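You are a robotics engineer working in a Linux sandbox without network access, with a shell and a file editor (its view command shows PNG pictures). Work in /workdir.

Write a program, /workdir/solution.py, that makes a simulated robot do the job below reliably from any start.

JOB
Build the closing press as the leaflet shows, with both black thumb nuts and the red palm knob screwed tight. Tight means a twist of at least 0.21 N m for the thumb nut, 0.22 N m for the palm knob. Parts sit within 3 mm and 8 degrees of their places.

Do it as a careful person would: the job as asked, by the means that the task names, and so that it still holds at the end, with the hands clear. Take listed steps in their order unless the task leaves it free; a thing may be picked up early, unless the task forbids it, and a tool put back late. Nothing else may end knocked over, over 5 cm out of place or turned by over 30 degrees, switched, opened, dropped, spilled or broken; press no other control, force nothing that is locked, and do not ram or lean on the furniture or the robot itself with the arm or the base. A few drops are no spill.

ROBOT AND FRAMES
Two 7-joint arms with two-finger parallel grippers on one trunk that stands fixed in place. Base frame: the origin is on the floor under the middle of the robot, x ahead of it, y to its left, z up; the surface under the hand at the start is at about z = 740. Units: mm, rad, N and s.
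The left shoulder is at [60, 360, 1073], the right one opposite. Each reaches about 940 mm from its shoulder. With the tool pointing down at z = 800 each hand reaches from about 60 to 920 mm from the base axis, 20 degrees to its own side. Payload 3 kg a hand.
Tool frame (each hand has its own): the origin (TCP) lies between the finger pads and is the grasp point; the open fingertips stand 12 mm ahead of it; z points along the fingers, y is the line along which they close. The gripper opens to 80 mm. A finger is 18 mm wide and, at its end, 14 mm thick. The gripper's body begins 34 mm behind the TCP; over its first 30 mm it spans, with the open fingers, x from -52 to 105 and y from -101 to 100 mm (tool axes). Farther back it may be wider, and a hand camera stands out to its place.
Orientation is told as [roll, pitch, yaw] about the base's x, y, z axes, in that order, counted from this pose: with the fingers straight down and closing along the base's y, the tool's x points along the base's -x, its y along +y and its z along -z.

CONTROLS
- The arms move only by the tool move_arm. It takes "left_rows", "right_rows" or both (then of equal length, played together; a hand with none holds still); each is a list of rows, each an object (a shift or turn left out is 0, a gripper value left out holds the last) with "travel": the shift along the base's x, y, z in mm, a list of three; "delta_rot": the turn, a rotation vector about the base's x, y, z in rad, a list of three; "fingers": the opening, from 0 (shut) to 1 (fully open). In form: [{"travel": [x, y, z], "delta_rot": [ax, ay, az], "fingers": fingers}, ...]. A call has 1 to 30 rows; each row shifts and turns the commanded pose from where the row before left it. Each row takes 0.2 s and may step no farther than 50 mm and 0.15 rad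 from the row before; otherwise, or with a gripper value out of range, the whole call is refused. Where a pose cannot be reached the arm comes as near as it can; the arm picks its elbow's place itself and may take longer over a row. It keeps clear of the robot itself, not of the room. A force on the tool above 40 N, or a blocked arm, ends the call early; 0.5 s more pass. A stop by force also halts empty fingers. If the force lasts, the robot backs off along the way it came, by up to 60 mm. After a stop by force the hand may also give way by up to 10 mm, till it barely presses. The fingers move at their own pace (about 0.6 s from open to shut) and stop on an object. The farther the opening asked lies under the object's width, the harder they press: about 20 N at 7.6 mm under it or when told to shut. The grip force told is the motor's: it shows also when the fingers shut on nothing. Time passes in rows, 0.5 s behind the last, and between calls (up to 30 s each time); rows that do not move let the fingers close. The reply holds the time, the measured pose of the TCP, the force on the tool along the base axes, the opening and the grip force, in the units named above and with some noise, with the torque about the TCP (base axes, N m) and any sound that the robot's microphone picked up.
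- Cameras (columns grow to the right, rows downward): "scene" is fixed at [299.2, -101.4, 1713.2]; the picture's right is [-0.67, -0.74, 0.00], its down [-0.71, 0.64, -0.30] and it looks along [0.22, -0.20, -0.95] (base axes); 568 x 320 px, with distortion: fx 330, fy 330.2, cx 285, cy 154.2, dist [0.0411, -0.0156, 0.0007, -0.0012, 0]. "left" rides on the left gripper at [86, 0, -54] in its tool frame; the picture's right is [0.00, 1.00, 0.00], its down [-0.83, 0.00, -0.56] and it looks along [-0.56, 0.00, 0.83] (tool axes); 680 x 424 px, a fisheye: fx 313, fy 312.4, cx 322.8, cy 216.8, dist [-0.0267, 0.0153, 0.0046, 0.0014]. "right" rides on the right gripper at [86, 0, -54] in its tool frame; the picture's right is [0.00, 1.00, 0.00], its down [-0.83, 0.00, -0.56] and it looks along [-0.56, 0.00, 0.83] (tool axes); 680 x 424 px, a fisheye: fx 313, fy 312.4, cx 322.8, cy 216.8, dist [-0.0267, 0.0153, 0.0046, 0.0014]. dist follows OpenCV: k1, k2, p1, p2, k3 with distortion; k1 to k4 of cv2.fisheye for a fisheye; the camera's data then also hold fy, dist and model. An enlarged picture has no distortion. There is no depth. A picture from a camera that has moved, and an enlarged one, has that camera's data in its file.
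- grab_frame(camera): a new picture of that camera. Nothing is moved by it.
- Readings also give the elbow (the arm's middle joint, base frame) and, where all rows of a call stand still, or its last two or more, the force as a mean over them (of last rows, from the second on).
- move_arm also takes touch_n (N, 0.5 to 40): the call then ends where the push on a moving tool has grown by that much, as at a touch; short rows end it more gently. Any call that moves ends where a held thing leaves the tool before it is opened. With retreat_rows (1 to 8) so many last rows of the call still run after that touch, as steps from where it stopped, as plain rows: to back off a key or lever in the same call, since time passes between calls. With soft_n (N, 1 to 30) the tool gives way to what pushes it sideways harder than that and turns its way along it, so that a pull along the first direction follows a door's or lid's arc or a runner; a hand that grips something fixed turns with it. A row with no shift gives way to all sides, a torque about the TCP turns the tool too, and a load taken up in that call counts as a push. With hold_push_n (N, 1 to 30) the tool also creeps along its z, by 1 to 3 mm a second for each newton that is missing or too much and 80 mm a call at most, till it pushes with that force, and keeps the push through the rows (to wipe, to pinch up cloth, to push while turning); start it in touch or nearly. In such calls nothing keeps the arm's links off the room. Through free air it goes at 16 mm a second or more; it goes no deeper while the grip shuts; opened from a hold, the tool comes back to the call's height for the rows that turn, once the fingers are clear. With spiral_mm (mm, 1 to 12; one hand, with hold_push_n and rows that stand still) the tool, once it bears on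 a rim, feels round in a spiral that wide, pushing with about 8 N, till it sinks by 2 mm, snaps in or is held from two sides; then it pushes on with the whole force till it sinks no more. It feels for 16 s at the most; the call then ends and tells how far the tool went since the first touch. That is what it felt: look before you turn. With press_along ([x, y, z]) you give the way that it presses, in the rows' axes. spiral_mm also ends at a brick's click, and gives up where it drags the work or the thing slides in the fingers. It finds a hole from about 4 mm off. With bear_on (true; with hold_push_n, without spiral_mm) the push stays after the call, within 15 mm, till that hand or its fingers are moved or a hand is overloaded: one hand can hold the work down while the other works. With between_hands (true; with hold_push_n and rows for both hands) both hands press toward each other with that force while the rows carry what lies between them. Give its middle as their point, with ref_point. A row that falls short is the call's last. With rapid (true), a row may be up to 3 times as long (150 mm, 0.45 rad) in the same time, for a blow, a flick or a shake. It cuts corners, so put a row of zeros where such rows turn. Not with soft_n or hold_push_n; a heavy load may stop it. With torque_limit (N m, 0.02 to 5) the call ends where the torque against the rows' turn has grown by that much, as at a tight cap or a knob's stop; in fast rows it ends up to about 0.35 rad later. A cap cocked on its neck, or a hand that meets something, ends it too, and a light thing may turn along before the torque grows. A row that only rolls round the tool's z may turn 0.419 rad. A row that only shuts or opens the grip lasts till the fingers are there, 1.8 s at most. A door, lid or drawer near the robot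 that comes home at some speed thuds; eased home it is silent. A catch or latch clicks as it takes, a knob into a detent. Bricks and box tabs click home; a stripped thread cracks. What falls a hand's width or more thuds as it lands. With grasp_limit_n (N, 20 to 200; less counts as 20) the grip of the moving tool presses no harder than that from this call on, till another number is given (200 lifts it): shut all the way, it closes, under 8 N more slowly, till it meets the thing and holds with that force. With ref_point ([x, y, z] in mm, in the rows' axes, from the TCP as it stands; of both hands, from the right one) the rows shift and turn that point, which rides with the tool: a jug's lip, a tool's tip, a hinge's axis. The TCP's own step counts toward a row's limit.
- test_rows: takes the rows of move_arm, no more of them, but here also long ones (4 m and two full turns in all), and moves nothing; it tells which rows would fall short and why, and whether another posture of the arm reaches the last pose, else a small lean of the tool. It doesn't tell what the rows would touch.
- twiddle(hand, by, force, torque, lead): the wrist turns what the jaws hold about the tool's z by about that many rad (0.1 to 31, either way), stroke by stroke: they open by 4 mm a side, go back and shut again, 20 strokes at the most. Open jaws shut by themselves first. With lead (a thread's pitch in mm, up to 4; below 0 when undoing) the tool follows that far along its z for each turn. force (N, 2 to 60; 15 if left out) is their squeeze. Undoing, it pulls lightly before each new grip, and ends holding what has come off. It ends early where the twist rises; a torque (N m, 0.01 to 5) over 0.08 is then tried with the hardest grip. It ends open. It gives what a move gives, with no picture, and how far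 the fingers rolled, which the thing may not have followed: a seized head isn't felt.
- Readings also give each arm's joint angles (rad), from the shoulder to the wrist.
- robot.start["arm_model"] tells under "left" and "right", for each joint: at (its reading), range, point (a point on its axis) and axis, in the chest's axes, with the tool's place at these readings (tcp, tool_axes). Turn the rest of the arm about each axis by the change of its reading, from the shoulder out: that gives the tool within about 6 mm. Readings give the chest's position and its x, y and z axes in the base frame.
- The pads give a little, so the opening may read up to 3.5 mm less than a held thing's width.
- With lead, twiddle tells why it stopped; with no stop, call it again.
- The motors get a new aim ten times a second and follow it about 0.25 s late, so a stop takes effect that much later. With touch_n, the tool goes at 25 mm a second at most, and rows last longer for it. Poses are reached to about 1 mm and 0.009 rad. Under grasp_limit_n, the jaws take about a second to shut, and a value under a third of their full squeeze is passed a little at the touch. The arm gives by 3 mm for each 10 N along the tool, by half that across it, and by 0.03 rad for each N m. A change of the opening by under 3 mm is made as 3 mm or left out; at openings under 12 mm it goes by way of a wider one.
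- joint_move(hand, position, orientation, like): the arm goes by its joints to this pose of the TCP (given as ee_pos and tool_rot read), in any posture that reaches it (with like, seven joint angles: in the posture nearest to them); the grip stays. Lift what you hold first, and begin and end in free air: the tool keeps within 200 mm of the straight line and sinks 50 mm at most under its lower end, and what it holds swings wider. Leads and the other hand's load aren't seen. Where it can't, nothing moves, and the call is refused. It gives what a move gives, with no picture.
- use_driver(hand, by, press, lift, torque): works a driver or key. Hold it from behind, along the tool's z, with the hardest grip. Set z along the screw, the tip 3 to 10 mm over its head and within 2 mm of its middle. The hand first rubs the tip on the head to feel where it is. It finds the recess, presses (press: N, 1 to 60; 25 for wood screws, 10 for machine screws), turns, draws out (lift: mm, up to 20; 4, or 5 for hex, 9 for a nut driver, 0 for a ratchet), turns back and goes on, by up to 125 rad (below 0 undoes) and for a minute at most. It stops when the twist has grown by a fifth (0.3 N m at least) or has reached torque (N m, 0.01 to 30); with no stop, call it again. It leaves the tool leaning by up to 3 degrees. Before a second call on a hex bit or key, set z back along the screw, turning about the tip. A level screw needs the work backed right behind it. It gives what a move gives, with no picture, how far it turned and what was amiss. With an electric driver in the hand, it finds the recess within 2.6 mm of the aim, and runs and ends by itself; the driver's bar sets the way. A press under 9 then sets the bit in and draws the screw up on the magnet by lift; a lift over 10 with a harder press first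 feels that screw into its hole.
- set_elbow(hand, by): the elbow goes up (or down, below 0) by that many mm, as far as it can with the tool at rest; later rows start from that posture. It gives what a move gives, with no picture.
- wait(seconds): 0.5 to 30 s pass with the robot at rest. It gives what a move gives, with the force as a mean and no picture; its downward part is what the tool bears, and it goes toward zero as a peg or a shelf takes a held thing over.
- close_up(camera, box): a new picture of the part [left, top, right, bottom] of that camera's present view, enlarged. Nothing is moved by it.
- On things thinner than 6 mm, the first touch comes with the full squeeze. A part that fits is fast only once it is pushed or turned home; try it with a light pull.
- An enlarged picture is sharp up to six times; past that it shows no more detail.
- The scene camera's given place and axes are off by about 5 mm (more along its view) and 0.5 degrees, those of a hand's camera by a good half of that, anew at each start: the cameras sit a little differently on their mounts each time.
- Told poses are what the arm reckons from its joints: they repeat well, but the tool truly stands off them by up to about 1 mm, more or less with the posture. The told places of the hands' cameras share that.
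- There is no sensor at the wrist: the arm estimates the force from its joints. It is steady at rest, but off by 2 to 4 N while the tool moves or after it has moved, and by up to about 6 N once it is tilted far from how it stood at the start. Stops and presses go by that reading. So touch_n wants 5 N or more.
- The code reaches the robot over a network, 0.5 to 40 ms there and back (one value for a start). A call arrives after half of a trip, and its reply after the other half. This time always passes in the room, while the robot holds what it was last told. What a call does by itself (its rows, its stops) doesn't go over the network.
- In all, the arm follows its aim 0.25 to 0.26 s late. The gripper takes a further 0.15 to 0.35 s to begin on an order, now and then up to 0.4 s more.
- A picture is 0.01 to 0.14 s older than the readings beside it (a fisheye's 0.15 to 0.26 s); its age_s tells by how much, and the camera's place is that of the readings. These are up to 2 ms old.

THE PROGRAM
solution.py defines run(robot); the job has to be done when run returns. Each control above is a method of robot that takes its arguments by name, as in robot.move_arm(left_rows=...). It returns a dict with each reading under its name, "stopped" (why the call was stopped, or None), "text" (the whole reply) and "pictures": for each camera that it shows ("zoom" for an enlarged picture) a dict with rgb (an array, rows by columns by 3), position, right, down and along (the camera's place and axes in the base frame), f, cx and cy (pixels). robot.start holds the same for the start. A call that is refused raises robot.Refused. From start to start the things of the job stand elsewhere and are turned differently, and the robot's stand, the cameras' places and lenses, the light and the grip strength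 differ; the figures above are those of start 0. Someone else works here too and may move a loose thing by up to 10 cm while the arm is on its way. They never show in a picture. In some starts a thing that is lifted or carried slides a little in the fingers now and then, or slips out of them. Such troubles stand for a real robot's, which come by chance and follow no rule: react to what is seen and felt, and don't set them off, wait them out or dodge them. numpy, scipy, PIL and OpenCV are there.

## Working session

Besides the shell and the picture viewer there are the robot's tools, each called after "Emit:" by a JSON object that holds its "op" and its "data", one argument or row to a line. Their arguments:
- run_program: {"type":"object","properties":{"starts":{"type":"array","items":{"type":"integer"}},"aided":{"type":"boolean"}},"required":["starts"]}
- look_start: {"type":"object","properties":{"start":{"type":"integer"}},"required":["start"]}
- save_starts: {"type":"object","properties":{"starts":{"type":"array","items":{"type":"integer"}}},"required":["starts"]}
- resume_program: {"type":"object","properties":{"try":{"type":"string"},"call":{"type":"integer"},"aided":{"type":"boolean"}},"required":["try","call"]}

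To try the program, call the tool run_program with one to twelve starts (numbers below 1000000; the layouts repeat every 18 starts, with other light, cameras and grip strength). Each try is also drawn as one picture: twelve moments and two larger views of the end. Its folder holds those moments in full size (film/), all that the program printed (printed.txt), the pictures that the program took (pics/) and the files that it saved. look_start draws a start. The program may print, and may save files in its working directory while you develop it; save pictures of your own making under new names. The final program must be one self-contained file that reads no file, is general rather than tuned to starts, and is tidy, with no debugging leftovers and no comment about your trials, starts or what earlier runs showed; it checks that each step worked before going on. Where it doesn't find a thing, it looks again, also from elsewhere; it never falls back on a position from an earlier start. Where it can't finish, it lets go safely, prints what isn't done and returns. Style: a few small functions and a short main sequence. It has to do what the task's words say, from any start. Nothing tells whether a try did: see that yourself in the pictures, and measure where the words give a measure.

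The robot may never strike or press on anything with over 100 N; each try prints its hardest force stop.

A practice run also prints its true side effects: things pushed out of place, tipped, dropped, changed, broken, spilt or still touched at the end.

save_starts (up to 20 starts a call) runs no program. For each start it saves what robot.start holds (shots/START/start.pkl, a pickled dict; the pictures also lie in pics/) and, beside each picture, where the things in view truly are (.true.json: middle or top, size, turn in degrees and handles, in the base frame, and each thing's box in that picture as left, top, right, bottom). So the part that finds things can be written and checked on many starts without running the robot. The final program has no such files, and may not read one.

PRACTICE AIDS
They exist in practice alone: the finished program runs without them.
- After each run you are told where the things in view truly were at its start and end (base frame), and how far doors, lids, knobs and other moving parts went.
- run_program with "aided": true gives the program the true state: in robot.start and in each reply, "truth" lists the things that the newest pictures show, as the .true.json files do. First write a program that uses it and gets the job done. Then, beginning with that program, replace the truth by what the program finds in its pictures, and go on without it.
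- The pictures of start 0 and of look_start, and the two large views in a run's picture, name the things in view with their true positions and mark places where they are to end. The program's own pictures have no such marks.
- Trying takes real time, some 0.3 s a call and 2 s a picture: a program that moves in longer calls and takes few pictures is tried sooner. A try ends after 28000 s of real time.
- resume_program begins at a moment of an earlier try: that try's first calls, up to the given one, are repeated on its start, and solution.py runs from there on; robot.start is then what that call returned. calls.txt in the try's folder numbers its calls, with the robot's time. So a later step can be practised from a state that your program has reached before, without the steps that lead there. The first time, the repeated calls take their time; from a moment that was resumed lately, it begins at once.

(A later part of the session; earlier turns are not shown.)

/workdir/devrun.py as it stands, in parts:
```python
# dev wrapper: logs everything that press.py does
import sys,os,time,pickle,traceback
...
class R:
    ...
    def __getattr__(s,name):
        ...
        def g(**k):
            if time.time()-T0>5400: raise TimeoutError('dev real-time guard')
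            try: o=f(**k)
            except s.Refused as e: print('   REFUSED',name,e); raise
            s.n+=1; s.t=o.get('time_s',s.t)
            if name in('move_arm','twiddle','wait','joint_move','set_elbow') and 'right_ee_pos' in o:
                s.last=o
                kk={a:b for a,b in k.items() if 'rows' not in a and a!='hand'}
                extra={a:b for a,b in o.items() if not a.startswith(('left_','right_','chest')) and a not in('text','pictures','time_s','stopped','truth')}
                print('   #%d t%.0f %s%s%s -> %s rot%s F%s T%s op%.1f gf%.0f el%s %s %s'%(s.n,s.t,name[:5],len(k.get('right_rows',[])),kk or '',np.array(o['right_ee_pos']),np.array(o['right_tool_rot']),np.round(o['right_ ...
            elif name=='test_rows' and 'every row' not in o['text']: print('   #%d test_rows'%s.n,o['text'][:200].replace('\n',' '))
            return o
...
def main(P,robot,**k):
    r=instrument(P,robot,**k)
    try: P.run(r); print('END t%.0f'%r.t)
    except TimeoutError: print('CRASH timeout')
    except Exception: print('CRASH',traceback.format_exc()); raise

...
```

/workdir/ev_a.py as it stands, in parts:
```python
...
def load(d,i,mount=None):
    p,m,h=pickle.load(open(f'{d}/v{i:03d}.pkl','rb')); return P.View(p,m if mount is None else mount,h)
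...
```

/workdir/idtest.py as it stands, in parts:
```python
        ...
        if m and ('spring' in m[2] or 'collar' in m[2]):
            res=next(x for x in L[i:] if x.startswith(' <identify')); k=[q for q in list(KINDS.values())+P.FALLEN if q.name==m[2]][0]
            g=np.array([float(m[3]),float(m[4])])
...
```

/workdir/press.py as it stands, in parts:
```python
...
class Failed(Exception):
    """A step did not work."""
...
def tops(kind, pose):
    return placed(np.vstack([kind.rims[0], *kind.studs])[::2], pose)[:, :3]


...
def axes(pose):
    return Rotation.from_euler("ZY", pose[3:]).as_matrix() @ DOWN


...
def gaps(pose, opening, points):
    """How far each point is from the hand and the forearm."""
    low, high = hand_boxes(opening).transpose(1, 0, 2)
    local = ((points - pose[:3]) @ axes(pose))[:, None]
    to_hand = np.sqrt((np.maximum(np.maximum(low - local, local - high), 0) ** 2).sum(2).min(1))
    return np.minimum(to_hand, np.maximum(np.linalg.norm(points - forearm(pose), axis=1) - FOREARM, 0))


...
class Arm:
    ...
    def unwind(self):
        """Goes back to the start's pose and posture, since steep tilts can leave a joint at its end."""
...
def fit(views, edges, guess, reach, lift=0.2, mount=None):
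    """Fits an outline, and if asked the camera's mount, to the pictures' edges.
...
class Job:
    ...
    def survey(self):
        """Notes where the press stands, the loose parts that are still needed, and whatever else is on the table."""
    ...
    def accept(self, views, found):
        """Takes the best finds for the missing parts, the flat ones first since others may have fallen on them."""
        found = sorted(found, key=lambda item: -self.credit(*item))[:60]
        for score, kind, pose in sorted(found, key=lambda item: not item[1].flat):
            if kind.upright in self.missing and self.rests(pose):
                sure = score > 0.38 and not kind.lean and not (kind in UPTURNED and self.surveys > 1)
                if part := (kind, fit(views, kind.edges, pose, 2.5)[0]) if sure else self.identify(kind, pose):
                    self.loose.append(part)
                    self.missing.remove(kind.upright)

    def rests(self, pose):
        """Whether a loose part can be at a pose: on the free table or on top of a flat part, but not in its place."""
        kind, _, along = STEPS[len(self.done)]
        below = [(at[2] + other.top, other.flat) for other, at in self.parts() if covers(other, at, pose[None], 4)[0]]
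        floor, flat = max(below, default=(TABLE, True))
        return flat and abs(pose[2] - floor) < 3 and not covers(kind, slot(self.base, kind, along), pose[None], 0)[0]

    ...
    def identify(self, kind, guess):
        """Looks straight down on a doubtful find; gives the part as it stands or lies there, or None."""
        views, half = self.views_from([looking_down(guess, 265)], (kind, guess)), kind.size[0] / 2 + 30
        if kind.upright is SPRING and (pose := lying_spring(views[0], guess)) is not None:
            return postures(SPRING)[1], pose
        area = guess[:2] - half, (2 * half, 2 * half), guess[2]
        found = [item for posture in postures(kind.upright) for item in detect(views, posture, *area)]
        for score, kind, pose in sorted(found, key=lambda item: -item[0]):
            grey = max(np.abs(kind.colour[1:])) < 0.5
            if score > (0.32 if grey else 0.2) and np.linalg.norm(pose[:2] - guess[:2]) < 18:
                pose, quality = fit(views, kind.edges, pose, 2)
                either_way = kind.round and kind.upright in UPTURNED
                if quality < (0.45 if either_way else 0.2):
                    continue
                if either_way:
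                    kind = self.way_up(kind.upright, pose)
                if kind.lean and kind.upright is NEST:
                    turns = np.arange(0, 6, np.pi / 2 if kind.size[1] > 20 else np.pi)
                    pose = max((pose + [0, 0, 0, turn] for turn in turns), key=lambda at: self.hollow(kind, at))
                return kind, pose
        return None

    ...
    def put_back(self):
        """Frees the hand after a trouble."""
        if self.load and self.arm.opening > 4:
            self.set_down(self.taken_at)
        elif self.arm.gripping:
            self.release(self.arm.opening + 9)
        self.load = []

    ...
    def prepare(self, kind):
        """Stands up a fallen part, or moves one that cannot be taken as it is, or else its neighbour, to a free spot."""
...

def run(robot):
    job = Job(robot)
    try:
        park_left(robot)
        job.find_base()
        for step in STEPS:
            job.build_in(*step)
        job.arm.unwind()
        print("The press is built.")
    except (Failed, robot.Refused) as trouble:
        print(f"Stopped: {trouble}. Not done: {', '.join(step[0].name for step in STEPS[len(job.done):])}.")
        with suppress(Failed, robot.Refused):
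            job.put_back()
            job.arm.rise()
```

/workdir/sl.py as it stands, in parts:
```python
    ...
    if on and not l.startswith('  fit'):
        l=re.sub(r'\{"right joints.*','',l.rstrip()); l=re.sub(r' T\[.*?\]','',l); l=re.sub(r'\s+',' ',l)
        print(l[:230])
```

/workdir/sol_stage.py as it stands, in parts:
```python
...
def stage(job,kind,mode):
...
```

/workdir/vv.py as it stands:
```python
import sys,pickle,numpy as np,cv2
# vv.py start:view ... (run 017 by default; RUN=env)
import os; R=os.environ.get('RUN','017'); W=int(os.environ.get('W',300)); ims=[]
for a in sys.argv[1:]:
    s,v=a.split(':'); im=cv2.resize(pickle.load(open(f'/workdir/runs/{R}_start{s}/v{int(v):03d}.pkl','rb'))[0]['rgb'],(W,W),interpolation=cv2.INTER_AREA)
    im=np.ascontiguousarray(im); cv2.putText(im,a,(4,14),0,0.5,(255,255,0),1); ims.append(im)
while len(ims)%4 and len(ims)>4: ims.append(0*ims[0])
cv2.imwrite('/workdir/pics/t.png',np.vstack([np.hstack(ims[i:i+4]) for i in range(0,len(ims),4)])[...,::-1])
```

View /workdir/pics/t.png

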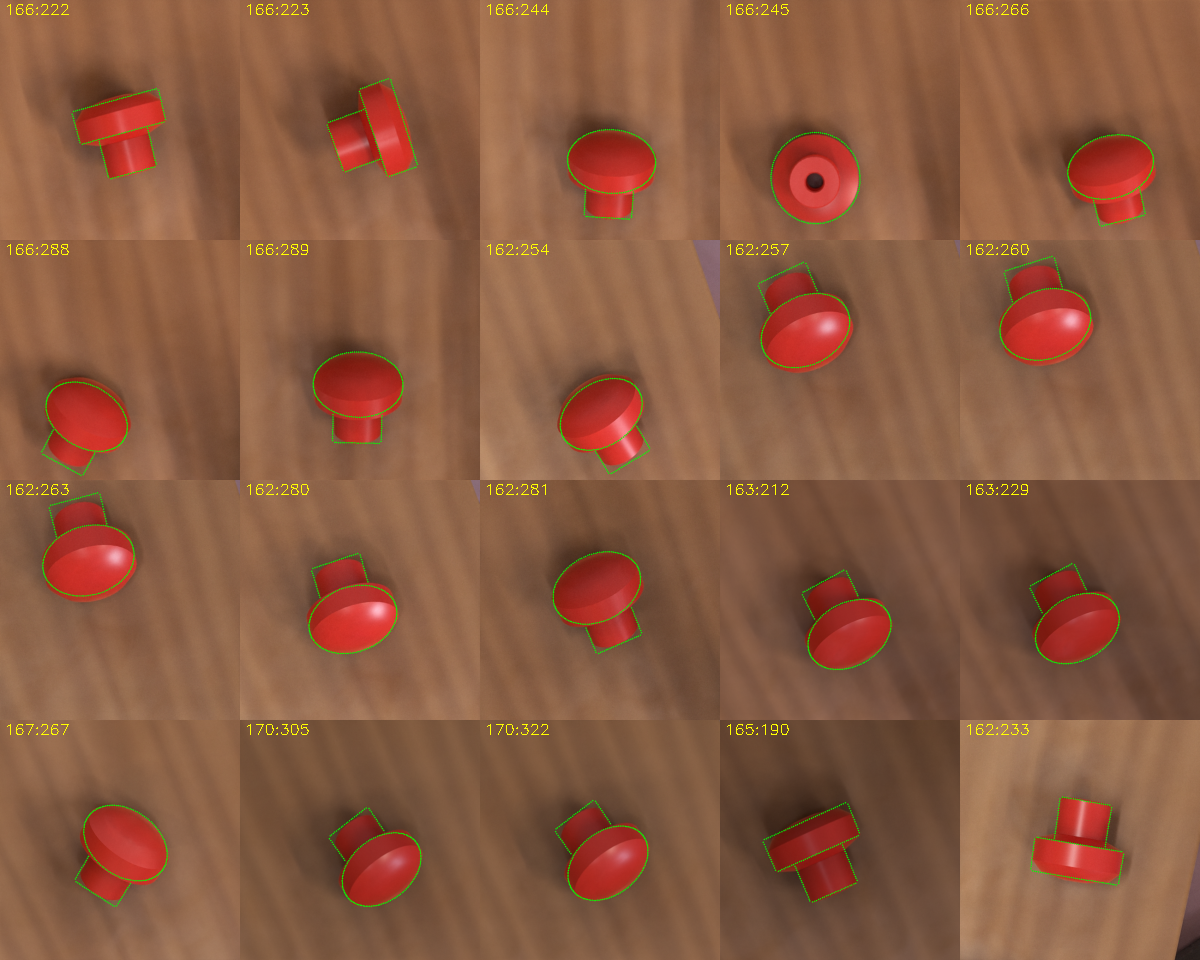

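```bash
cd /workdir && python - <<'E'
s=open('press.py').read()
def rep(a,b):
    global s
    assert s.count(a)==1,(s.count(a),a)
    s=s.replace(a,b)
rep('''np.linalg.norm(pose[:2] - guess[:2]) < 18:''','''np.linalg.norm(pose[:2] - guess[:2]) < kind.size[1] / 2 + 11:''')
rep('''                if part := (kind, fit(views, kind.edges, pose, 2.5)[0]) if sure else self.identify(kind, pose):
''','''                part = (kind, fit(views, kind.edges, pose, 2.5)[0]) if sure else self.identify(kind, pose)
                if part and self.rests(part[1]):
''')
open('press.py','w').write(s)
t=open('sol_stage.py').read()
t=t[:t.index('def run(robot)')]+'''def run(robot):
    b0=P.Job.build_in
    def build_in(job,kind,guide,along):
        if S%18==2 and not job.done: return b0(job,kind,guide,along)
        job.survey()
        for kind in ((P.KNOB,),(P.NUT,),(P.KNOB,P.NUT))[S%3]:
            try: stage(job,kind,'up')
            except (P.Failed,IndexError) as e: print('HARNESS',e); job.put_back()
        job.survey()
        for kind in (P.NUT,P.KNOB):
            for job.attempt in range(5):
                if not any(p[0].lean for p in job.loose if p[0].upright is kind): break
                try: job.prepare(kind)
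                except P.Failed as e: print('Looking again',e); job.put_back(); job.survey()
        print('RESULT',[p[0].name for p in job.loose if p[0].upright in(P.NUT,P.KNOB)])
        job.arm.unwind()
        raise P.Failed('end of test')
    P.Job.build_in=build_in
    devrun.main(P,robot,held_pics=False)
'''
open('sol_short.py','w').write(t)
E
sed -i 's/time.time()-T0>5400/time.time()-T0>1500/' devrun.py; cp sol_short.py solution.py; python -c "import press"
```

```text
(no output)
```

Emit:
{"op": "run_program", "data": {
  "starts": [171,172,173,174,175,182]
}}

```text
start 171: the program ran to its end; ended at 326 s after 164 calls; force stops 0; side effects: none; picture: runs/023_start171/film.png
truly, at the start (base frame, mm): press base middle [539.0, -426.0, 796.0], turned -94.0 degrees; die block middle [421.0, -412.0, 748.0], turned 106.0 degrees; ram plate middle [680.0, -506.0, 762.0], turned -85.0 degrees; keeper bar middle [487.0, -611.0, 745.0], turned -18.0 degrees; lock nest middle [709.0, -247.0, 753.0], turned -19.0 degrees; locating pin middle [532.0, -275.0, 759.0], turned -65.0 degrees; punch middle [404.0, -313.0, 762.0], turned 35.0 degrees; stop collar middle [597.0, -271.0, 754.0], turned -137.0 degrees; return spring middle [366.0, -627.0, 758.0], turned 54.0 degrees; lock nest middle [494.0, -682.0, 753.0], turned 94.0 degrees; locating pin middle [533.0, -184.0, 759.0], turned 146.0 degrees; punch middle [598.0, -603.0, 762.0], turned -8.0 degrees; stop collar middle [614.0, -168.0, 754.0], turned -37.0 degrees; return spring middle [507.0, -749.0, 758.0], turned 93.0 degrees; thumb nut middle [403.0, -695.0, 748.0], turned -115.0 degrees; thumb nut middle [601.0, -694.0, 748.0], turned 101.0 degrees
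truly, at the end (base frame, mm): press base middle [539.0, -426.0, 796.0], turned -94.0 degrees; die block middle [421.0, -412.0, 748.0], turned 106.0 degrees; ram plate middle [680.0, -506.0, 762.0], turned -85.0 degrees; keeper bar middle [487.0, -611.0, 745.0], turned -18.0 degrees; lock nest middle [709.0, -247.0, 753.0], turned -19.0 degrees; locating pin middle [532.0, -275.0, 759.0], turned -65.0 degrees; punch middle [404.0, -313.0, 762.0], turned 35.0 degrees; stop collar middle [597.0, -271.0, 754.0], turned -137.0 degrees; return spring middle [366.0, -627.0, 758.0], turned 54.0 degrees; lock nest middle [494.0, -682.0, 753.0], turned 94.0 degrees; locating pin middle [533.0, -184.0, 759.0], turned 146.0 degrees; punch middle [598.0, -603.0, 762.0], turned -8.0 degrees; stop collar middle [614.0, -168.0, 754.0], turned -37.0 degrees; return spring middle [507.0, -749.0, 758.0], turned 93.0 degrees; thumb nut middle [403.0, -695.0, 748.0], turned -115.0 degrees; thumb nut middle [601.0, -694.0, 748.0], turned 101.0 degrees

start 172: the program ran to its end; ended at 387 s after 190 calls; force stops 0; side effects: none; picture: runs/023_start172/film.png
truly, at the start (base frame, mm): press base middle [471.0, -328.0, 796.0], turned -87.0 degrees; die block middle [315.0, -284.0, 748.0], turned 30.0 degrees; ram plate middle [570.0, -390.0, 762.0], turned -87.0 degrees; keeper bar middle [347.0, -621.0, 745.0], turned 125.0 degrees; lock nest middle [265.0, -192.0, 753.0], turned -63.0 degrees; locating pin middle [337.0, -381.0, 759.0], turned -11.0 degrees; punch middle [428.0, -128.0, 762.0], turned -60.0 degrees; stop collar middle [537.0, -117.0, 754.0], turned 34.0 degrees; return spring middle [483.0, -159.0, 758.0], turned -47.0 degrees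; lock nest middle [296.0, -494.0, 753.0], turned 176.0 degrees; locating pin middle [600.0, -226.0, 759.0], turned 61.0 degrees; punch middle [285.0, -455.0, 762.0], turned 25.0 degrees; stop collar middle [587.0, -61.0, 754.0], turned 74.0 degrees; return spring middle [382.0, -402.0, 758.0], turned 2.0 degrees; thumb nut middle [522.0, -613.0, 748.0], turned -69.0 degrees; thumb nut middle [441.0, -488.0, 748.0], turned 74.0 degrees
truly, at the end (base frame, mm): press base middle [471.0, -328.0, 796.0], turned -87.0 degrees; die block middle [315.0, -284.0, 748.0], turned 30.0 degrees; ram plate middle [570.0, -390.0, 762.0], turned -87.0 degrees; keeper bar middle [347.0, -621.0, 745.0], turned 125.0 degrees; lock nest middle [265.0, -192.0, 753.0], turned -63.0 degrees; locating pin middle [337.0, -381.0, 759.0], turned -11.0 degrees; punch middle [428.0, -128.0, 762.0], turned -60.0 degrees; stop collar middle [537.0, -117.0, 754.0], turned 34.0 degrees; return spring middle [483.0, -159.0, 758.0], turned -47.0 degrees; lock nest middle [296.0, -494.0, 753.0], turned 176.0 degrees; locating pin middle [600.0, -226.0, 759.0], turned 61.0 degrees; punch middle [285.0, -455.0, 762.0], turned 25.0 degrees; stop collar middle [587.0, -61.0, 754.0], turned 74.0 degrees; return spring middle [382.0, -402.0, 758.0], turned 2.0 degrees; thumb nut middle [522.0, -613.0, 748.0], turned -69.0 degrees; thumb nut middle [441.0, -574.0, 748.0], turned 171.0 degrees

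start 173: the program ran to its end; ended at 760 s after 348 calls; force stops 1, the hardest at 40 N; side effects: none; picture: runs/023_start173/film.png
truly, at the start (base frame, mm): press base middle [524.0, -319.0, 796.0], turned 82.0 degrees; die block middle [402.0, -283.0, 748.0], turned 83.0 degrees; ram plate middle [686.0, -310.0, 762.0], turned -99.0 degrees; keeper bar middle [427.0, -484.0, 745.0], turned -32.0 degrees; lock nest middle [461.0, -66.0, 753.0], turned 25.0 degrees; locating pin middle [651.0, -77.0, 759.0], turned -11.0 degrees; punch middle [610.0, -249.0, 762.0], turned 135.0 degrees; stop collar middle [666.0, -154.0, 754.0], turned 23.0 degrees; return spring middle [415.0, -610.0, 758.0], turned -151.0 degrees; lock nest middle [593.0, -171.0, 753.0], turned -122.0 degrees; locating pin middle [346.0, -441.0, 759.0], turned 0.0 degrees; punch middle [367.0, -197.0, 762.0], turned -104.0 degrees; stop collar middle [550.0, -496.0, 754.0], turned 56.0 degrees; return spring middle [646.0, -536.0, 758.0], turned 65.0 degrees; thumb nut middle [668.0, -600.0, 748.0], turned -171.0 degrees; thumb nut middle [691.0, -447.0, 748.0], turned 15.0 degrees
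truly, at the end (base frame, mm): press base middle [524.0, -319.0, 796.0], turned 82.0 degrees; die block middle [402.0, -283.0, 748.0], turned 83.0 degrees; ram plate middle [686.0, -310.0, 762.0], turned -99.0 degrees; keeper bar middle [427.0, -484.0, 745.0], turned -32.0 degrees; lock nest middle [461.0, -66.0, 753.0], turned 25.0 degrees; locating pin middle [651.0, -77.0, 759.0], turned -11.0 degrees; punch middle [610.0, -249.0, 762.0], turned 135.0 degrees; stop collar middle [666.0, -154.0, 754.0], turned 23.0 degrees; return spring middle [415.0, -610.0, 758.0], turned -151.0 degrees; lock nest middle [593.0, -171.0, 753.0], turned -122.0 degrees; locating pin middle [346.0, -441.0, 759.0], turned 0.0 degrees; punch middle [367.0, -197.0, 762.0], turned -104.0 degrees; stop collar middle [550.0, -496.0, 754.0], turned 56.0 degrees; return spring middle [646.0, -536.0, 758.0], turned 65.0 degrees; thumb nut middle [589.0, -561.0, 748.0], turned -171.0 degrees; thumb nut middle [624.0, -454.0, 748.0], turned 82.0 degrees

start 174: the program ran to its end; ended at 464 s after 220 calls; force stops 1, the hardest at 40 N; side effects: none; picture: runs/023_start174/film.png
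truly, at the start (base frame, mm): press base middle [595.0, -390.0, 796.0], turned -90.0 degrees; die block middle [406.0, -185.0, 748.0], turned 87.0 degrees; ram plate middle [723.0, -516.0, 762.0], turned -120.0 degrees; keeper bar middle [484.0, -500.0, 745.0], turned -78.0 degrees; lock nest middle [774.0, -190.0, 753.0], turned 23.0 degrees; locating pin middle [658.0, -218.0, 759.0], turned 65.0 degrees; punch middle [592.0, -241.0, 762.0], turned -125.0 degrees; stop collar middle [657.0, -109.0, 754.0], turned 14.0 degrees; return spring middle [833.0, -665.0, 758.0], turned 139.0 degrees; lock nest middle [674.0, -170.0, 753.0], turned 49.0 degrees; locating pin middle [716.0, -165.0, 759.0], turned -59.0 degrees; punch middle [505.0, -380.0, 762.0], turned -100.0 degrees; stop collar middle [739.0, -281.0, 754.0], turned 174.0 degrees; return spring middle [614.0, -586.0, 758.0], turned -7.0 degrees; thumb nut middle [673.0, -348.0, 748.0], turned -12.0 degrees; thumb nut middle [750.0, -366.0, 748.0], turned 108.0 degrees
truly, at the end (base frame, mm): press base middle [595.0, -390.0, 796.0], turned -90.0 degrees; die block middle [406.0, -185.0, 748.0], turned 87.0 degrees; ram plate middle [723.0, -516.0, 762.0], turned -120.0 degrees; keeper bar middle [484.0, -500.0, 745.0], turned -78.0 degrees; lock nest middle [774.0, -190.0, 753.0], turned 23.0 degrees; locating pin middle [658.0, -218.0, 759.0], turned 65.0 degrees; punch middle [592.0, -241.0, 762.0], turned -125.0 degrees; stop collar middle [657.0, -109.0, 754.0], turned 14.0 degrees; return spring middle [833.0, -665.0, 758.0], turned 139.0 degrees; lock nest middle [674.0, -170.0, 753.0], turned 49.0 degrees; locating pin middle [716.0, -165.0, 759.0], turned -59.0 degrees; punch middle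 [505.0, -380.0, 762.0], turned -100.0 degrees; stop collar middle [739.0, -281.0, 754.0], turned 174.0 degrees; return spring middle [614.0, -586.0, 758.0], turned -7.0 degrees; thumb nut middle [673.0, -348.0, 748.0], turned -12.0 degrees; thumb nut middle [750.0, -366.0, 748.0], turned 108.0 degrees

start 175: the program ran to its end; ended at 374 s after 192 calls; force stops 0; side effects: none; picture: runs/023_start175/film.png
truly, at the start (base frame, mm): press base middle [683.0, -419.0, 796.0], turned -90.0 degrees; die block middle [547.0, -347.0, 748.0], turned -111.0 degrees; ram plate middle [780.0, -373.0, 762.0], turned -90.0 degrees; keeper bar middle [561.0, -505.0, 745.0], turned 3.0 degrees; lock nest middle [723.0, -244.0, 753.0], turned -12.0 degrees; locating pin middle [659.0, -276.0, 759.0], turned -158.0 degrees; punch middle [683.0, -242.0, 762.0], turned 140.0 degrees; stop collar middle [468.0, -240.0, 754.0], turned 31.0 degrees; return spring middle [433.0, -490.0, 758.0], turned -70.0 degrees; lock nest middle [672.0, -199.0, 753.0], turned 88.0 degrees; locating pin middle [557.0, -433.0, 759.0], turned 4.0 degrees; punch middle [460.0, -296.0, 762.0], turned 27.0 degrees; stop collar middle [571.0, -104.0, 754.0], turned 23.0 degrees; return spring middle [733.0, -634.0, 758.0], turned -80.0 degrees; thumb nut middle [817.0, -631.0, 748.0], turned 28.0 degrees; thumb nut middle [491.0, -584.0, 748.0], turned -59.0 degrees
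truly, at the end (base frame, mm): press base middle [683.0, -419.0, 796.0], turned -90.0 degrees; die block middle [547.0, -347.0, 748.0], turned -111.0 degrees; ram plate middle [780.0, -373.0, 762.0], turned -90.0 degrees; keeper bar middle [561.0, -505.0, 745.0], turned 3.0 degrees; lock nest middle [723.0, -244.0, 753.0], turned -12.0 degrees; locating pin middle [659.0, -276.0, 759.0], turned -158.0 degrees; punch middle [683.0, -242.0, 762.0], turned 140.0 degrees; stop collar middle [468.0, -240.0, 754.0], turned 31.0 degrees; return spring middle [433.0, -490.0, 758.0], turned -70.0 degrees; lock nest middle [672.0, -199.0, 753.0], turned 88.0 degrees; locating pin middle [557.0, -433.0, 759.0], turned 4.0 degrees; punch middle [460.0, -296.0, 762.0], turned 27.0 degrees; stop collar middle [571.0, -104.0, 754.0], turned 23.0 degrees; return spring middle [733.0, -634.0, 758.0], turned -80.0 degrees; thumb nut middle [817.0, -631.0, 748.0], turned 28.0 degrees; thumb nut middle [512.0, -537.0, 748.0], turned -67.0 degrees

start 182: the program ran to its end; ended at 662 s after 338 calls; force stops 0; side effects: none; picture: runs/023_start182/film.png
truly, at the start (base frame, mm): press base middle [418.0, -299.0, 796.0], turned -100.0 degrees; die block middle [264.0, -266.0, 748.0], turned -93.0 degrees; ram plate middle [547.0, -278.0, 762.0], turned -88.0 degrees; keeper bar middle [351.0, -547.0, 745.0], turned -145.0 degrees; lock nest middle [389.0, -153.0, 753.0], turned -107.0 degrees; locating pin middle [403.0, -83.0, 759.0], turned 29.0 degrees; punch middle [389.0, -24.0, 762.0], turned 18.0 degrees; stop collar middle [448.0, -104.0, 754.0], turned 100.0 degrees; return spring middle [247.0, -393.0, 758.0], turned 154.0 degrees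; lock nest middle [252.0, -21.0, 753.0], turned -96.0 degrees; locating pin middle [277.0, -168.0, 759.0], turned 169.0 degrees; punch middle [512.0, -51.0, 762.0], turned -60.0 degrees; stop collar middle [512.0, -133.0, 754.0], turned -165.0 degrees; return spring middle [298.0, -393.0, 758.0], turned -29.0 degrees; thumb nut middle [502.0, -480.0, 748.0], turned 36.0 degrees; thumb nut middle [544.0, -413.0, 748.0], turned -15.0 degrees
truly, at the end (base frame, mm): press base middle [418.0, -299.0, 796.0], turned -100.0 degrees; die block middle [418.0, -300.0, 768.0], turned 80.0 degrees; ram plate middle [547.0, -278.0, 762.0], turned -88.0 degrees; keeper bar middle [351.0, -547.0, 745.0], turned -145.0 degrees; lock nest middle [389.0, -153.0, 753.0], turned -107.0 degrees; locating pin middle [403.0, -83.0, 759.0], turned 29.0 degrees; punch middle [389.0, -24.0, 762.0], turned 18.0 degrees; stop collar middle [448.0, -104.0, 754.0], turned 100.0 degrees; return spring middle [247.0, -393.0, 758.0], turned 154.0 degrees; lock nest middle [252.0, -21.0, 753.0], turned -96.0 degrees; locating pin middle [277.0, -168.0, 759.0], turned 169.0 degrees; punch middle [512.0, -51.0, 762.0], turned -60.0 degrees; stop collar middle [512.0, -133.0, 754.0], turned -165.0 degrees; return spring middle [298.0, -393.0, 758.0], turned -29.0 degrees; thumb nut middle [464.0, -491.0, 748.0], turned 146.0 degrees; thumb nut middle [544.0, -413.0, 748.0], turned -15.0 degrees
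```

```bash
cd /workdir && cp press_022.py solution.py; for s in 171 172 173 174 175 182; do echo == $s; grep -E "^STAGED|^RESULT|^HARNESS|FAILED|^Looking|CRASH|^ <identify|fit .* \? |^ missing \(.+\)|blocked|force on the tool (passed|above|went)|overload" runs/023_start$s/log.txt | sed -E 's/ +/ /g; s/cpu.*//; s/fit f[0-9]+ \? v[0-9-]+ .* q/boss q/; s/ ?740\.?[0-9]* / /; s/<identify//' | cut -c1-100 | tr '\n' ';'; echo; done; grep -h -B3 -m1 "stops so far" runs/023_start17[34]/log.txt | sed -E 's/"right joints.*//; s/ +/ /g' | cut -c1-330
```

```text
== 171
  (locating pin [ 533.15 -185.04 -0.13]) ;  (fallen palm knob [ 683.88 -678.43 0.7 ]) ;STAGED side fallen palm knob (36, 44) [ 683.88 -678.43 0.7 ]; FAILED take the fallen palm knob is not in the fingers; FAILED shift the fallen palm knob is not in the fingers;HARNESS the fallen palm knob is not in the fingers; boss q 0.09;  (thumb nut [ 402.79 -695.41 0. ]) ; boss q 0.10;  (thumb nut [ 601.38 -694.65 -0. ]) ;  (locating pin [ 533.52 -184.72 0.13]) ;  (fallen palm knob [ 686.87 -682.22 0.7 ]) ; boss q 0.10;  (palm knob [ 406.49 -547.83 -0. ]) ;RESULT ['thumb nut', 'thumb nut', 'palm knob']; FAILED build_in end of test;
== 172
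  (fallen thumb nut [ 394.7 -560.47 0.82]) ;STAGED side fallen thumb nut (16, 29.4) [ 394.7 -560.47 0.82]; boss q 0.51;  (upturned thumb nut [ 485.27 -527.27 -0.12]) ;STAGED up upturned thumb nut [ 485.27 -527.27 -0.12]; boss q 0.14;  (palm knob [ 265.61 -573.04 0. ]) ; boss q 0.05;  (thumb nut [ 521.49 -612.35 0. ]) ; boss q 0.53;  (upturned thumb nut [ 484.87 -527.42 -0.11]) ;  (fallen thumb nut [ 421.55 -556.17 3.98]) ; boss q 0.05;  (thumb nut [ 440.68 -573.82 0. ]) ;RESULT ['palm knob', 'thumb nut', 'thumb nut']; FAILED build_in end of test;
== 173
  (locating pin [ 346.17 -441.55 0.11]) ;  (fallen palm knob [ 484.39 -602.82 1.42]) ;STAGED side fallen palm knob (36, 44) [ 484.39 -602.82 1.42]; boss q 0.72;  (upturned palm knob [ 507.79 -568.23 -0.23]) ;STAGED up upturned palm knob [ 507.79 -568.23 -0.23]; #104 t229 move_1{'grasp_limit_n': 60} -> [ 690.4 -449. 756.6] rot[ 0. -0.55 0.69] F[-1. -1. 1.] T[-;  (fallen thumb nut [ 607.71 -484.34 3.79]) ;STAGED side fallen thumb nut (16, 29.4) [ 607.71 -484.34 3.79];  (fallen thumb nut [ 619.75 -469.28 5.35]) ; boss q 0.51;  (upturned thumb nut [ 592.77 -560.92 -0.14]) ;STAGED up upturned thumb nut [ 592.77 -560.92 -0.14]; boss q 0.03;  (thumb nut [ 668.18 -599.2 0. ]) ; boss q 0.52;  (upturned thumb nut [ 592.6 -561.04 -0.12]) ;  (locating pin [ 345.93 -441.32 -0.11]) ; boss q 0.72;  (upturned palm knob [ 508.09 -568.42 0.25]) ;  (fallen thumb nut [ 608.84 -487.09 0.64]) ; boss q 0.03;  (thumb nut [ 589.12 -560.48 -0. ]) ;  (fallen thumb nut [ 618.81 -470.27 2.21]) ; boss q 0.02;  (thumb nut [ 624.83 -453.23 0.02]) ;  (fallen palm knob [ 647.41 -631.87 4.62]) ;  (fallen palm knob [ 500. -533.66 1.4 ]) ; boss q 0.06;  (palm knob [ 394.74 -408.19 -0. ]) ;RESULT ['thumb nut', 'thumb nut', 'palm knob']; FAILED build_in end of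 test;
== 174
  (locating pin [ 715.37 -164.49 0.12]) ;  (fallen palm knob [ 563.1 -558.95 0.79]) ;STAGED side fallen palm knob (36, 44) [ 563.1 -558.95 0.79];  (fallen palm knob [ 603.23 -184.78 2.36]) ; #105 t238 move_24 -> [ 459.2 -318.3 793.3] rot[0. 0.85 0.55] F[-2. 1. 1.] T[ 0.08 -0.23 -0.12] op42; FAILED set_down the arm was stopped: stopped in row 23 (right hand): the force on the tool passed i; FAILED shift the arm was stopped: stopped in row 23 (right hand): the force on the tool passed its ;HARNESS the arm was stopped: stopped in row 23 (right hand): the force on the tool passed its limit ; boss q 0.01;  (thumb nut [ 672.04 -346.79 0.05]) ; boss q 0.02;  (thumb nut [ 748.91 -365.1 0. ]) ;  (return spring [ 832.56 -663.05 -0.26]) ;  (fallen palm knob [ 602.53 -185.94 2.35]) ; FAILED take the fallen palm knob is not in the fingers; FAILED shift the fallen palm knob is not in the fingers; FAILED prepare the fallen palm knob is not in the fingers;Looking again the fallen palm knob is not in the fingers; boss q 0.01;  (thumb nut [ 748.94 -364.8 0.03]) ; boss q 0.02;  (thumb nut [ 672.36 -347.39 0.04]) ;  (return spring [ 833.78 -662.86 0.25]) ; missing (palm knob);RESULT ['thumb nut', 'thumb nut']; FAILED build_in end of test;
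== 175
  (locating pin [ 557.19 -433.54 0.14]) ;  (fallen thumb nut [ 454.9 -407.89 4.72]) ;STAGED side fallen thumb nut (16, 29.4) [ 454.9 -407.89 4.72];  (fallen thumb nut [ 529.54 -575.44 3.92]) ; boss q 0.66;  (upturned thumb nut [ 544.79 -574.92 -0.13]) ;STAGED up upturned thumb nut [ 544.79 -574.92 -0.13]; boss q 0.07;  (palm knob [ 597.08 -633.25 0.07]) ; boss q 0.03;  (thumb nut [ 816.87 -630.98 0.01]) ; boss q 0.64;  (upturned thumb nut [ 544.21 -575.28 -0.13]) ;  (locating pin [ 557.31 -433.85 -0.14]) ; boss q 0.02;  (thumb nut [ 512.01 -537.38 -0.02]) ;RESULT ['palm knob', 'thumb nut', 'thumb nut']; FAILED build_in end of test;
== 182
 boss q 0.13;  (palm knob [ 226.81 -488.2 0. ]) ;  (die block [ 442.03 -514.29 1.4 ]) ; boss q 0.02;  (thumb nut [ 501.49 -479.89 0.02]) ; boss q 0.02;  (thumb nut [ 544.2 -412.71 -0.05]) ; boss q 0.16;  (palm knob [ 226.72 -488.23 -0. ]) ;  (fallen palm knob [ 407.6 -479.27 1.4 ]) ;STAGED side fallen palm knob (36, 44) [ 407.6 -479.27 1.4 ]; FAILED take the fallen palm knob is not in the fingers; FAILED shift the fallen palm knob is not in the fingers;HARNESS the fallen palm knob is not in the fingers;  (fallen thumb nut [ 472.08 -471.21 2.19]) ;STAGED side fallen thumb nut (16, 29.4) [ 472.08 -471.21 2.19];  (fallen thumb nut [ 439.93 -485.06 5.32]) ; boss q 0.46;  (upturned thumb nut [ 467.98 -469.27 0.14]) ;STAGED up upturned thumb nut [ 467.98 -469.27 0.14]; boss q 0.02;  (thumb nut [ 544.3 -413.06 0.04]) ; boss q 0.46;  (upturned thumb nut [ 467.96 -469.65 -0.14]) ;  (fallen palm knob [ 361.29 -472.88 1.42]) ; boss q 0.02;  (thumb nut [ 463.42 -490.31 -0.01]) ; boss q 0.10;  (palm knob [ 320.22 -219.27 0. ]) ;RESULT ['thumb nut', 'thumb nut', 'palm knob']; FAILED build_in end of test;
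 #101 t217 move_3 -> [ 690.1 -449.5 934.7] rot[ 0. -0.55 0.7 ] F[-1. 0. 0.] T[-0.19 0.03 -0.12] op38.2 gf0 el[ 239. -400. 1343.] {
 #102 t223 move_30{'touch_n': 10} -> [ 690.3 -449.8 815.1] rot[ 0. -0.55 0.7 ] F[-1. 0. 2.] T[-0.18 0.02 0.11] op38.2 gf0 el[ 298. -425. 1288.] {
 #103 t227 move_17{'touch_n': 10} -> [ 690.5 -449.2 756.6] rot[ 0. -0.55 0.7 ] F[-1. -0. 2.] T[ 0.01 -0.08 0.08] op37.8 gf0 el[ 323. -440. 1249.] {
 #104 t229 move_1{'grasp_limit_n': 60} -> [ 690.4 -449. 756.6] rot[ 0. -0.55 0.69] F[-1. -1. 1.] T[-0.09 0.05 0.09] op27.4 gf20 el[ 323. -440. 1249.] stopped in row 1 (right hand): the force on the tool passed its limit at 40 N (the readings are from after the stop); the commanded pose is now the measured one {
--
 <take Grip(44,6.6,2.3,0.00) cpu 0.0
 >set_down t232 #103 ([ 459.26 -317.39 756.18 0.55 0.85])
 #104 t233 move_3 -> [ 604.2 -187.6 934.9] rot[ 0. -0.55 -0.79] F[-1. 0. -1.] T[-0.01 -0.28 -0.04] op42.9 gf26 el[ 164. -233. 1355.] {
 #105 t238 move_24 -> [ 459.2 -318.3 793.3] rot[0. 0.85 0.55] F[-2. 1. 1.] T[ 0.08 -0.23 -0.12] op42.9 gf26 el[ 268. -225. 1285.] stopped in row 23 (right hand): the force on the tool passed its limit at 40 N (the readings are from after the stop); the commanded pose is now the measured one {
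```

```bash
cd /workdir && for s in 171 174 182; do echo == $s; grep -B9 "FAILED take the fallen palm" runs/023_start$s/log.txt | sed -E 's/"right joints.*//; s/ +/ /g; s/el\[[^]]*\]//; s/T\[[^]]*\]//; s/\{.stops so far.*//' | grep -E ">take|move" | cut -c1-230; done; echo; grep -A8 "#105 " runs/023_start174/log.txt | sed -E 's/"right joints.*//; s/ +/ /g; s/el\[[^]]*\]//; s/T\[[^]]*\]//' | cut -c1-150; grep -A12 "FAILED take the fallen palm" runs/023_start174/log.txt | sed -E 's/"right joints.*//; s/ +/ /g; s/el\[[^]]*\]//; s/T\[[^]]*\]//' | cut -c1-130; grep -hE "fit f[0-9]+ \? " runs/023_start182/log.txt runs/023_start172/log.txt | awk '{print $4,$NF}' | tr '\n' ' '
```

```text
== 171
 >take t156 #79 ((fallen palm knob [ 683.88 -678.43 740. 3.85]) Grip(44,9.0,11.0,3.14) [ 692.27 -671.32 761. 0.7 0. ])
 #80 t163 move_6 -> [ 692.2 -671.3 934.9] rot[-0. 0. 0.7] F[-1. 2. 2.]  op54.0 gf0  {
 #81 t164 move_3 -> [ 692.2 -671.3 934.9] rot[-0. 0. 0.7] F[-1. 2. 2.]  op54.0 gf0  {
 #82 t170 move_30{'touch_n': 10} -> [ 692.4 -671.4 814. ] rot[-0. 0.01 0.7 ] F[1. 1. 2.]  op54.0 gf0  {
 #83 t174 move_16{'touch_n': 10} -> [ 692.4 -670.8 758.1] rot[-0. 0. 0.7] F[ 1. 0. -1.]  op54.0 gf0  {
 #84 t176 move_1{'grasp_limit_n': 60} -> [ 692.3 -670.9 758.1] rot[-0. 0. 0.7] F[ 1. 0. -1.]  op23.8 gf24  {
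== 174
 >take t343 #162 ((fallen palm knob [ 602.53 -185.94 740. 2.35]) Grip(36,9.0,0.0,-1.57) [ 602.53 -185.94 761. 0.78 0. ])
 #163 t350 move_12 -> [ 602.4 -185.9 935.2] rot[-0. 0.01 0.78] F[-1. 1. -0.]  op44.9 gf0  {
 #164 t352 move_3 -> [ 602.2 -186. 935.1] rot[-0. 0.01 0.79] F[-1. 0. -0.]  op44.9 gf0  {
 #165 t358 move_30{'touch_n': 10} -> [ 602.9 -185.7 815.4] rot[-0. 0.01 0.79] F[-1. -0. 1.]  op44.9 gf0  {
 #166 t362 move_16{'touch_n': 10} -> [ 603.1 -186. 759.5] rot[-0. 0.01 0.79] F[-1. -0. 1.]  op44.9 gf0  {
 #167 t364 move_1{'grasp_limit_n': 60} -> [ 603.1 -186. 759.6] rot[-0. 0.01 0.79] F[-1. 0. 1.]  op0.0 gf18  {
== 182
 >take t316 #175 ((fallen palm knob [ 407.6 -479.27 740. 4.54]) Grip(44,9.0,11.0,3.14) [ 409.51 -468.44 761. 1.4 0. ])
 #176 t320 move_6 -> [ 409.1 -469. 934.9] rot[0. 0. 1.4] F[-2. -0. 0.]  op54.0 gf0  {
 #177 t321 move_3 -> [ 409.1 -469. 935.1] rot[0. 0. 1.4] F[-2. -0. 0.]  op54.0 gf0  {
 #178 t327 move_30{'touch_n': 10} -> [ 409.7 -468.7 815.2] rot[0. 0. 1.4] F[-1. -0. 2.]  op54.0 gf0  {
 #179 t331 move_16{'touch_n': 10} -> [ 410.1 -468.9 759.6] rot[0. 0. 1.4] F[-1. -1. 2.]  op54.0 gf0  {
 #180 t333 move_1{'grasp_limit_n': 60} -> [ 410.1 -468.9 759.7] rot[0. 0. 1.4] F[-2. -1. 2.]  op23.8 gf21  {

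 #105 t238 move_24 -> [ 459.2 -318.3 793.3] rot[0. 0.85 0.55] F[-2. 1. 1.]  op42.9 gf26  stopped in row 23 (right hand): the force on the tool passed 
 FAILED set_down the arm was stopped: stopped in row 23 (right hand): the force on the tool passed its limit at 40 N (the readings are from after the 
 FAILED shift the arm was stopped: stopped in row 23 (right hand): the force on the tool passed its limit at 40 N (the readings are from after the sto
HARNESS the arm was stopped: stopped in row 23 (right hand): the force on the tool passed its limit at 40 N (the readings are from after the stop); th
 >put_back t238 #105 ()
 >set_down t238 #105 ([ 605.35 -186.89 759.84 -0.78 -0.55])
 #106 t240 move_8 -> [ 459.6 -317.6 935.4] rot[0. 0.86 0.55] F[-0. 2. -1.]  op42.9 gf26  {
 #107 t245 move_24 -> [ 604.7 -187.8 779.8] rot[ 0. -0.55 -0.79] F[-0. 1. -0.]  op42.9 gf26  {
 #108 t248 move_16{'touch_n': 7} -> [ 605.2 -187. 759.4] rot[ 0. -0.55 -0.79] F[0. 2. 2.]  op42.9 gf26  stopped in row 12 (right hand): the force on t
 #109 t250 move_1{'grasp_limit_n': 60} -> [ 605.2 -187.1 759.4] rot[ 0. -0.55 -0.79] F[0. 1. 2.]  op53.9 gf0  {
 #110 t251 move_6 -> [ 604.7 -187.4 789.5] rot[ 0. -0.55 -0.79] F[-3. 0. -0.]  op53.9 gf0  {
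 #111 t253 move_8 -> [ 604.6 -187.7 934.7] rot[ 0. -0.55 -0.79] F[1. 0. 1.]  op53.9 gf0  {
 >survey t253 #111 ()
 #112 t254 move_3 -> [ 604.7 -187.8 935.6] rot[ 0.01 -0.55 -0.79] F[1. 1. 1.]  op53.9 gf0  {
 FAILED take the fallen palm knob is not in the fingers
 FAILED shift the fallen palm knob is not in the fingers
 FAILED prepare the fallen palm knob is not in the fingers
Looking again the fallen palm knob is not in the fingers
 >put_back t364 #167 ()
 #168 t365 move_1{'grasp_limit_n': 60} -> [ 603.1 -186. 759.6] rot[-0. 0.01 0.79] F[-1. 0. 1.]  op9.9 gf0  {
 >survey t365 #168 ()
 #169 t367 move_9 -> [ 602.5 -186. 933.6] rot[-0.01 0. 0.79] F[-2. 1. -0.]  op9.9 gf0  {
 #170 t370 move_12 -> [ 350.6 -431. 1030.9] rot[-0. 0. 0.] F[0. 0. 1.]  op9.9 gf0  {
 #171 t371 joint0{'position': [350.9, -431.0, 1031.7], 'orientation': [0, 0, 0], 'like': [0.065, -0.812, -0.307, 2.857, -0.251, 1.
 #172 t375 move_17 -> [ 544.3 -719.3 985.2] rot[0.01 0.29 1.8 ] F[-1. 3. -0.]  op9.9 gf0  {
 #174 t377 move_7 -> [ 716.2 -668.9 984.8] rot[0. 0.3 1.8] F[-1. 1. -0.]  op9.9 gf0  {
 #176 t379 move_8 -> [ 486.2 -619.4 985.2] rot[0. 0.3 1.8] F[-0. 1. 1.]  op9.9 gf0  {
v26-26 0.13 v53-53 0.02 v55-55 0.02 v57-57 0.16 v62-62 0.46 v80-80 0.02 v82-82 0.46 v85-85 0.02 v87-87 0.10 v27-27 0.51 v45-45 0.14 v47-47 0.05 v49-49 0.53 v52-52 0.05 
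```

View /workdir/runs/023_start174/film.png

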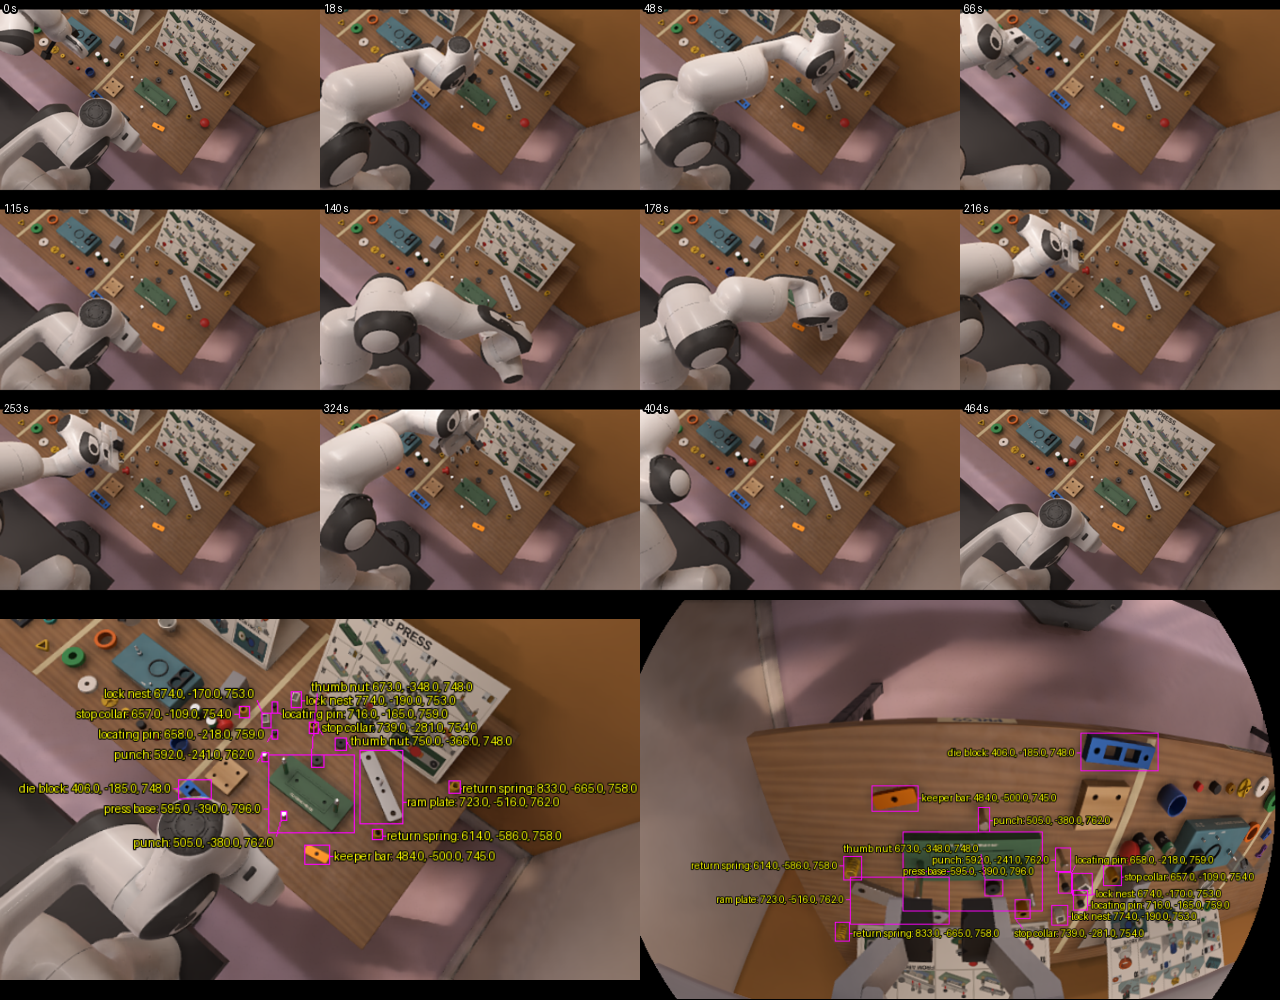

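```bash
cd /workdir && cat > t4.py <<'E'
import pickle,numpy as np,press as P
np.set_printoptions(precision=1,suppress=True,linewidth=200)
base,mount,loose,cl=pickle.load(open('runs/023_start174/survey.pkl','rb'))
c=cl[np.linalg.norm(cl[:,:2]-[500,-250],axis=1)<90]; print(len(c),c.min(0),c.max(0),np.percentile(c[:,2],[10,50,90]))
K={k.name:k for k in vars(P).values() if isinstance(k,P.Kind)}
kn=np.vstack([P.tops(P.BASE,base)]+[P.tops(K[n],p) for n,p in loose if n in K and n!='palm knob'])
for z in (793,780,770,756):
    h=np.array([459.2,-318,z,.55,.85]); out=[]
    for pts in (kn,cl):
        g=P.gaps(h,43,pts); i=g.argmin(); out.append((round(g[i],1),pts[i],(pts[i]-h[:3])@P.axes(h),(g<8).sum()))
    print(z,out)
E
python t4.py; grep -n -B3 -A1 "passed its limit" runs/021_start3/log.txt | sed -E 's/"right joints.*//; s/ +/ /g; s/T\[[^]]*\]//' | cut -c1-200 | head; RUN=023 W=280 python vv.py 182:62 182:82 172:27 182:57
```

```text
183 [ 433.2 -326.7  756. ] [ 545.2 -168.7  768. ] [756. 764. 768.]
793 [(np.float64(11.4), array([ 591.1, -304.4,  852. ]), array([ -34.6,  -57.4, -128.8]), np.int64(0)), (np.float64(27.4), array([ 505.2, -248.7,  764. ]), array([-71.6,  35.1, -37.6]), np.int64(0))]
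780 [(np.float64(11.4), array([ 591.1, -304.4,  852. ]), array([ -24.8,  -57.4, -137.3]), np.int64(0)), (np.float64(18.9), array([ 455.2, -230.7,  768. ]), array([-36.9,  76.6, -23.8]), np.int64(0))]
770 [(np.float64(11.4), array([ 591.1, -304.4,  852. ]), array([ -17.3,  -57.4, -143.9]), np.int64(0)), (np.float64(9.1), array([ 455.2, -230.7,  768. ]), array([-29.4,  76.6, -30.4]), np.int64(0))]
756 [(np.float64(4.4), array([ 549.2, -383.2,  760. ]), array([ -25.1, -102.6,  -34.7]), np.int64(17)), (np.float64(0.0), array([ 455.2, -230.7,  768. ]), array([-18.9,  76.6, -39.7]), np.int64(20))]
156- <take Grip(29,6.5,-6.3,0.00) cpu 0.1
157- >set_down t253 #140 ([ 398.3 -406.24 756.45 0.85 0.8 ])
158- #141 t254 move_3 -> [ 355.3 -399.8 934.6] rot[ 0. -0.55 1.51] F[-2. 1. -2.]  op27.0 gf29 el[ -39. -452. 1370.] {
159: #142 t259 move_21 -> [ 399. -404.1 799.8] rot[-0.01 0.79 0.84] F[ 4. -0. -4.]  op27.0 gf29 el[ 243. -359. 1344.] stopped in row 20 (right hand): the force on the tool passed its limit at 40 N (th
160: FAILED set_down the arm was stopped: stopped in row 20 (right hand): the force on the tool passed its limit at 40 N (the readings are from after the stop); the commanded pose is now the measured 
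161:HARNESS the arm was stopped: stopped in row 20 (right hand): the force on the tool passed its limit at 40 N (the readings are from after the stop); the commanded pose is now the measured one
162- >put_back t259 #142 ()
```

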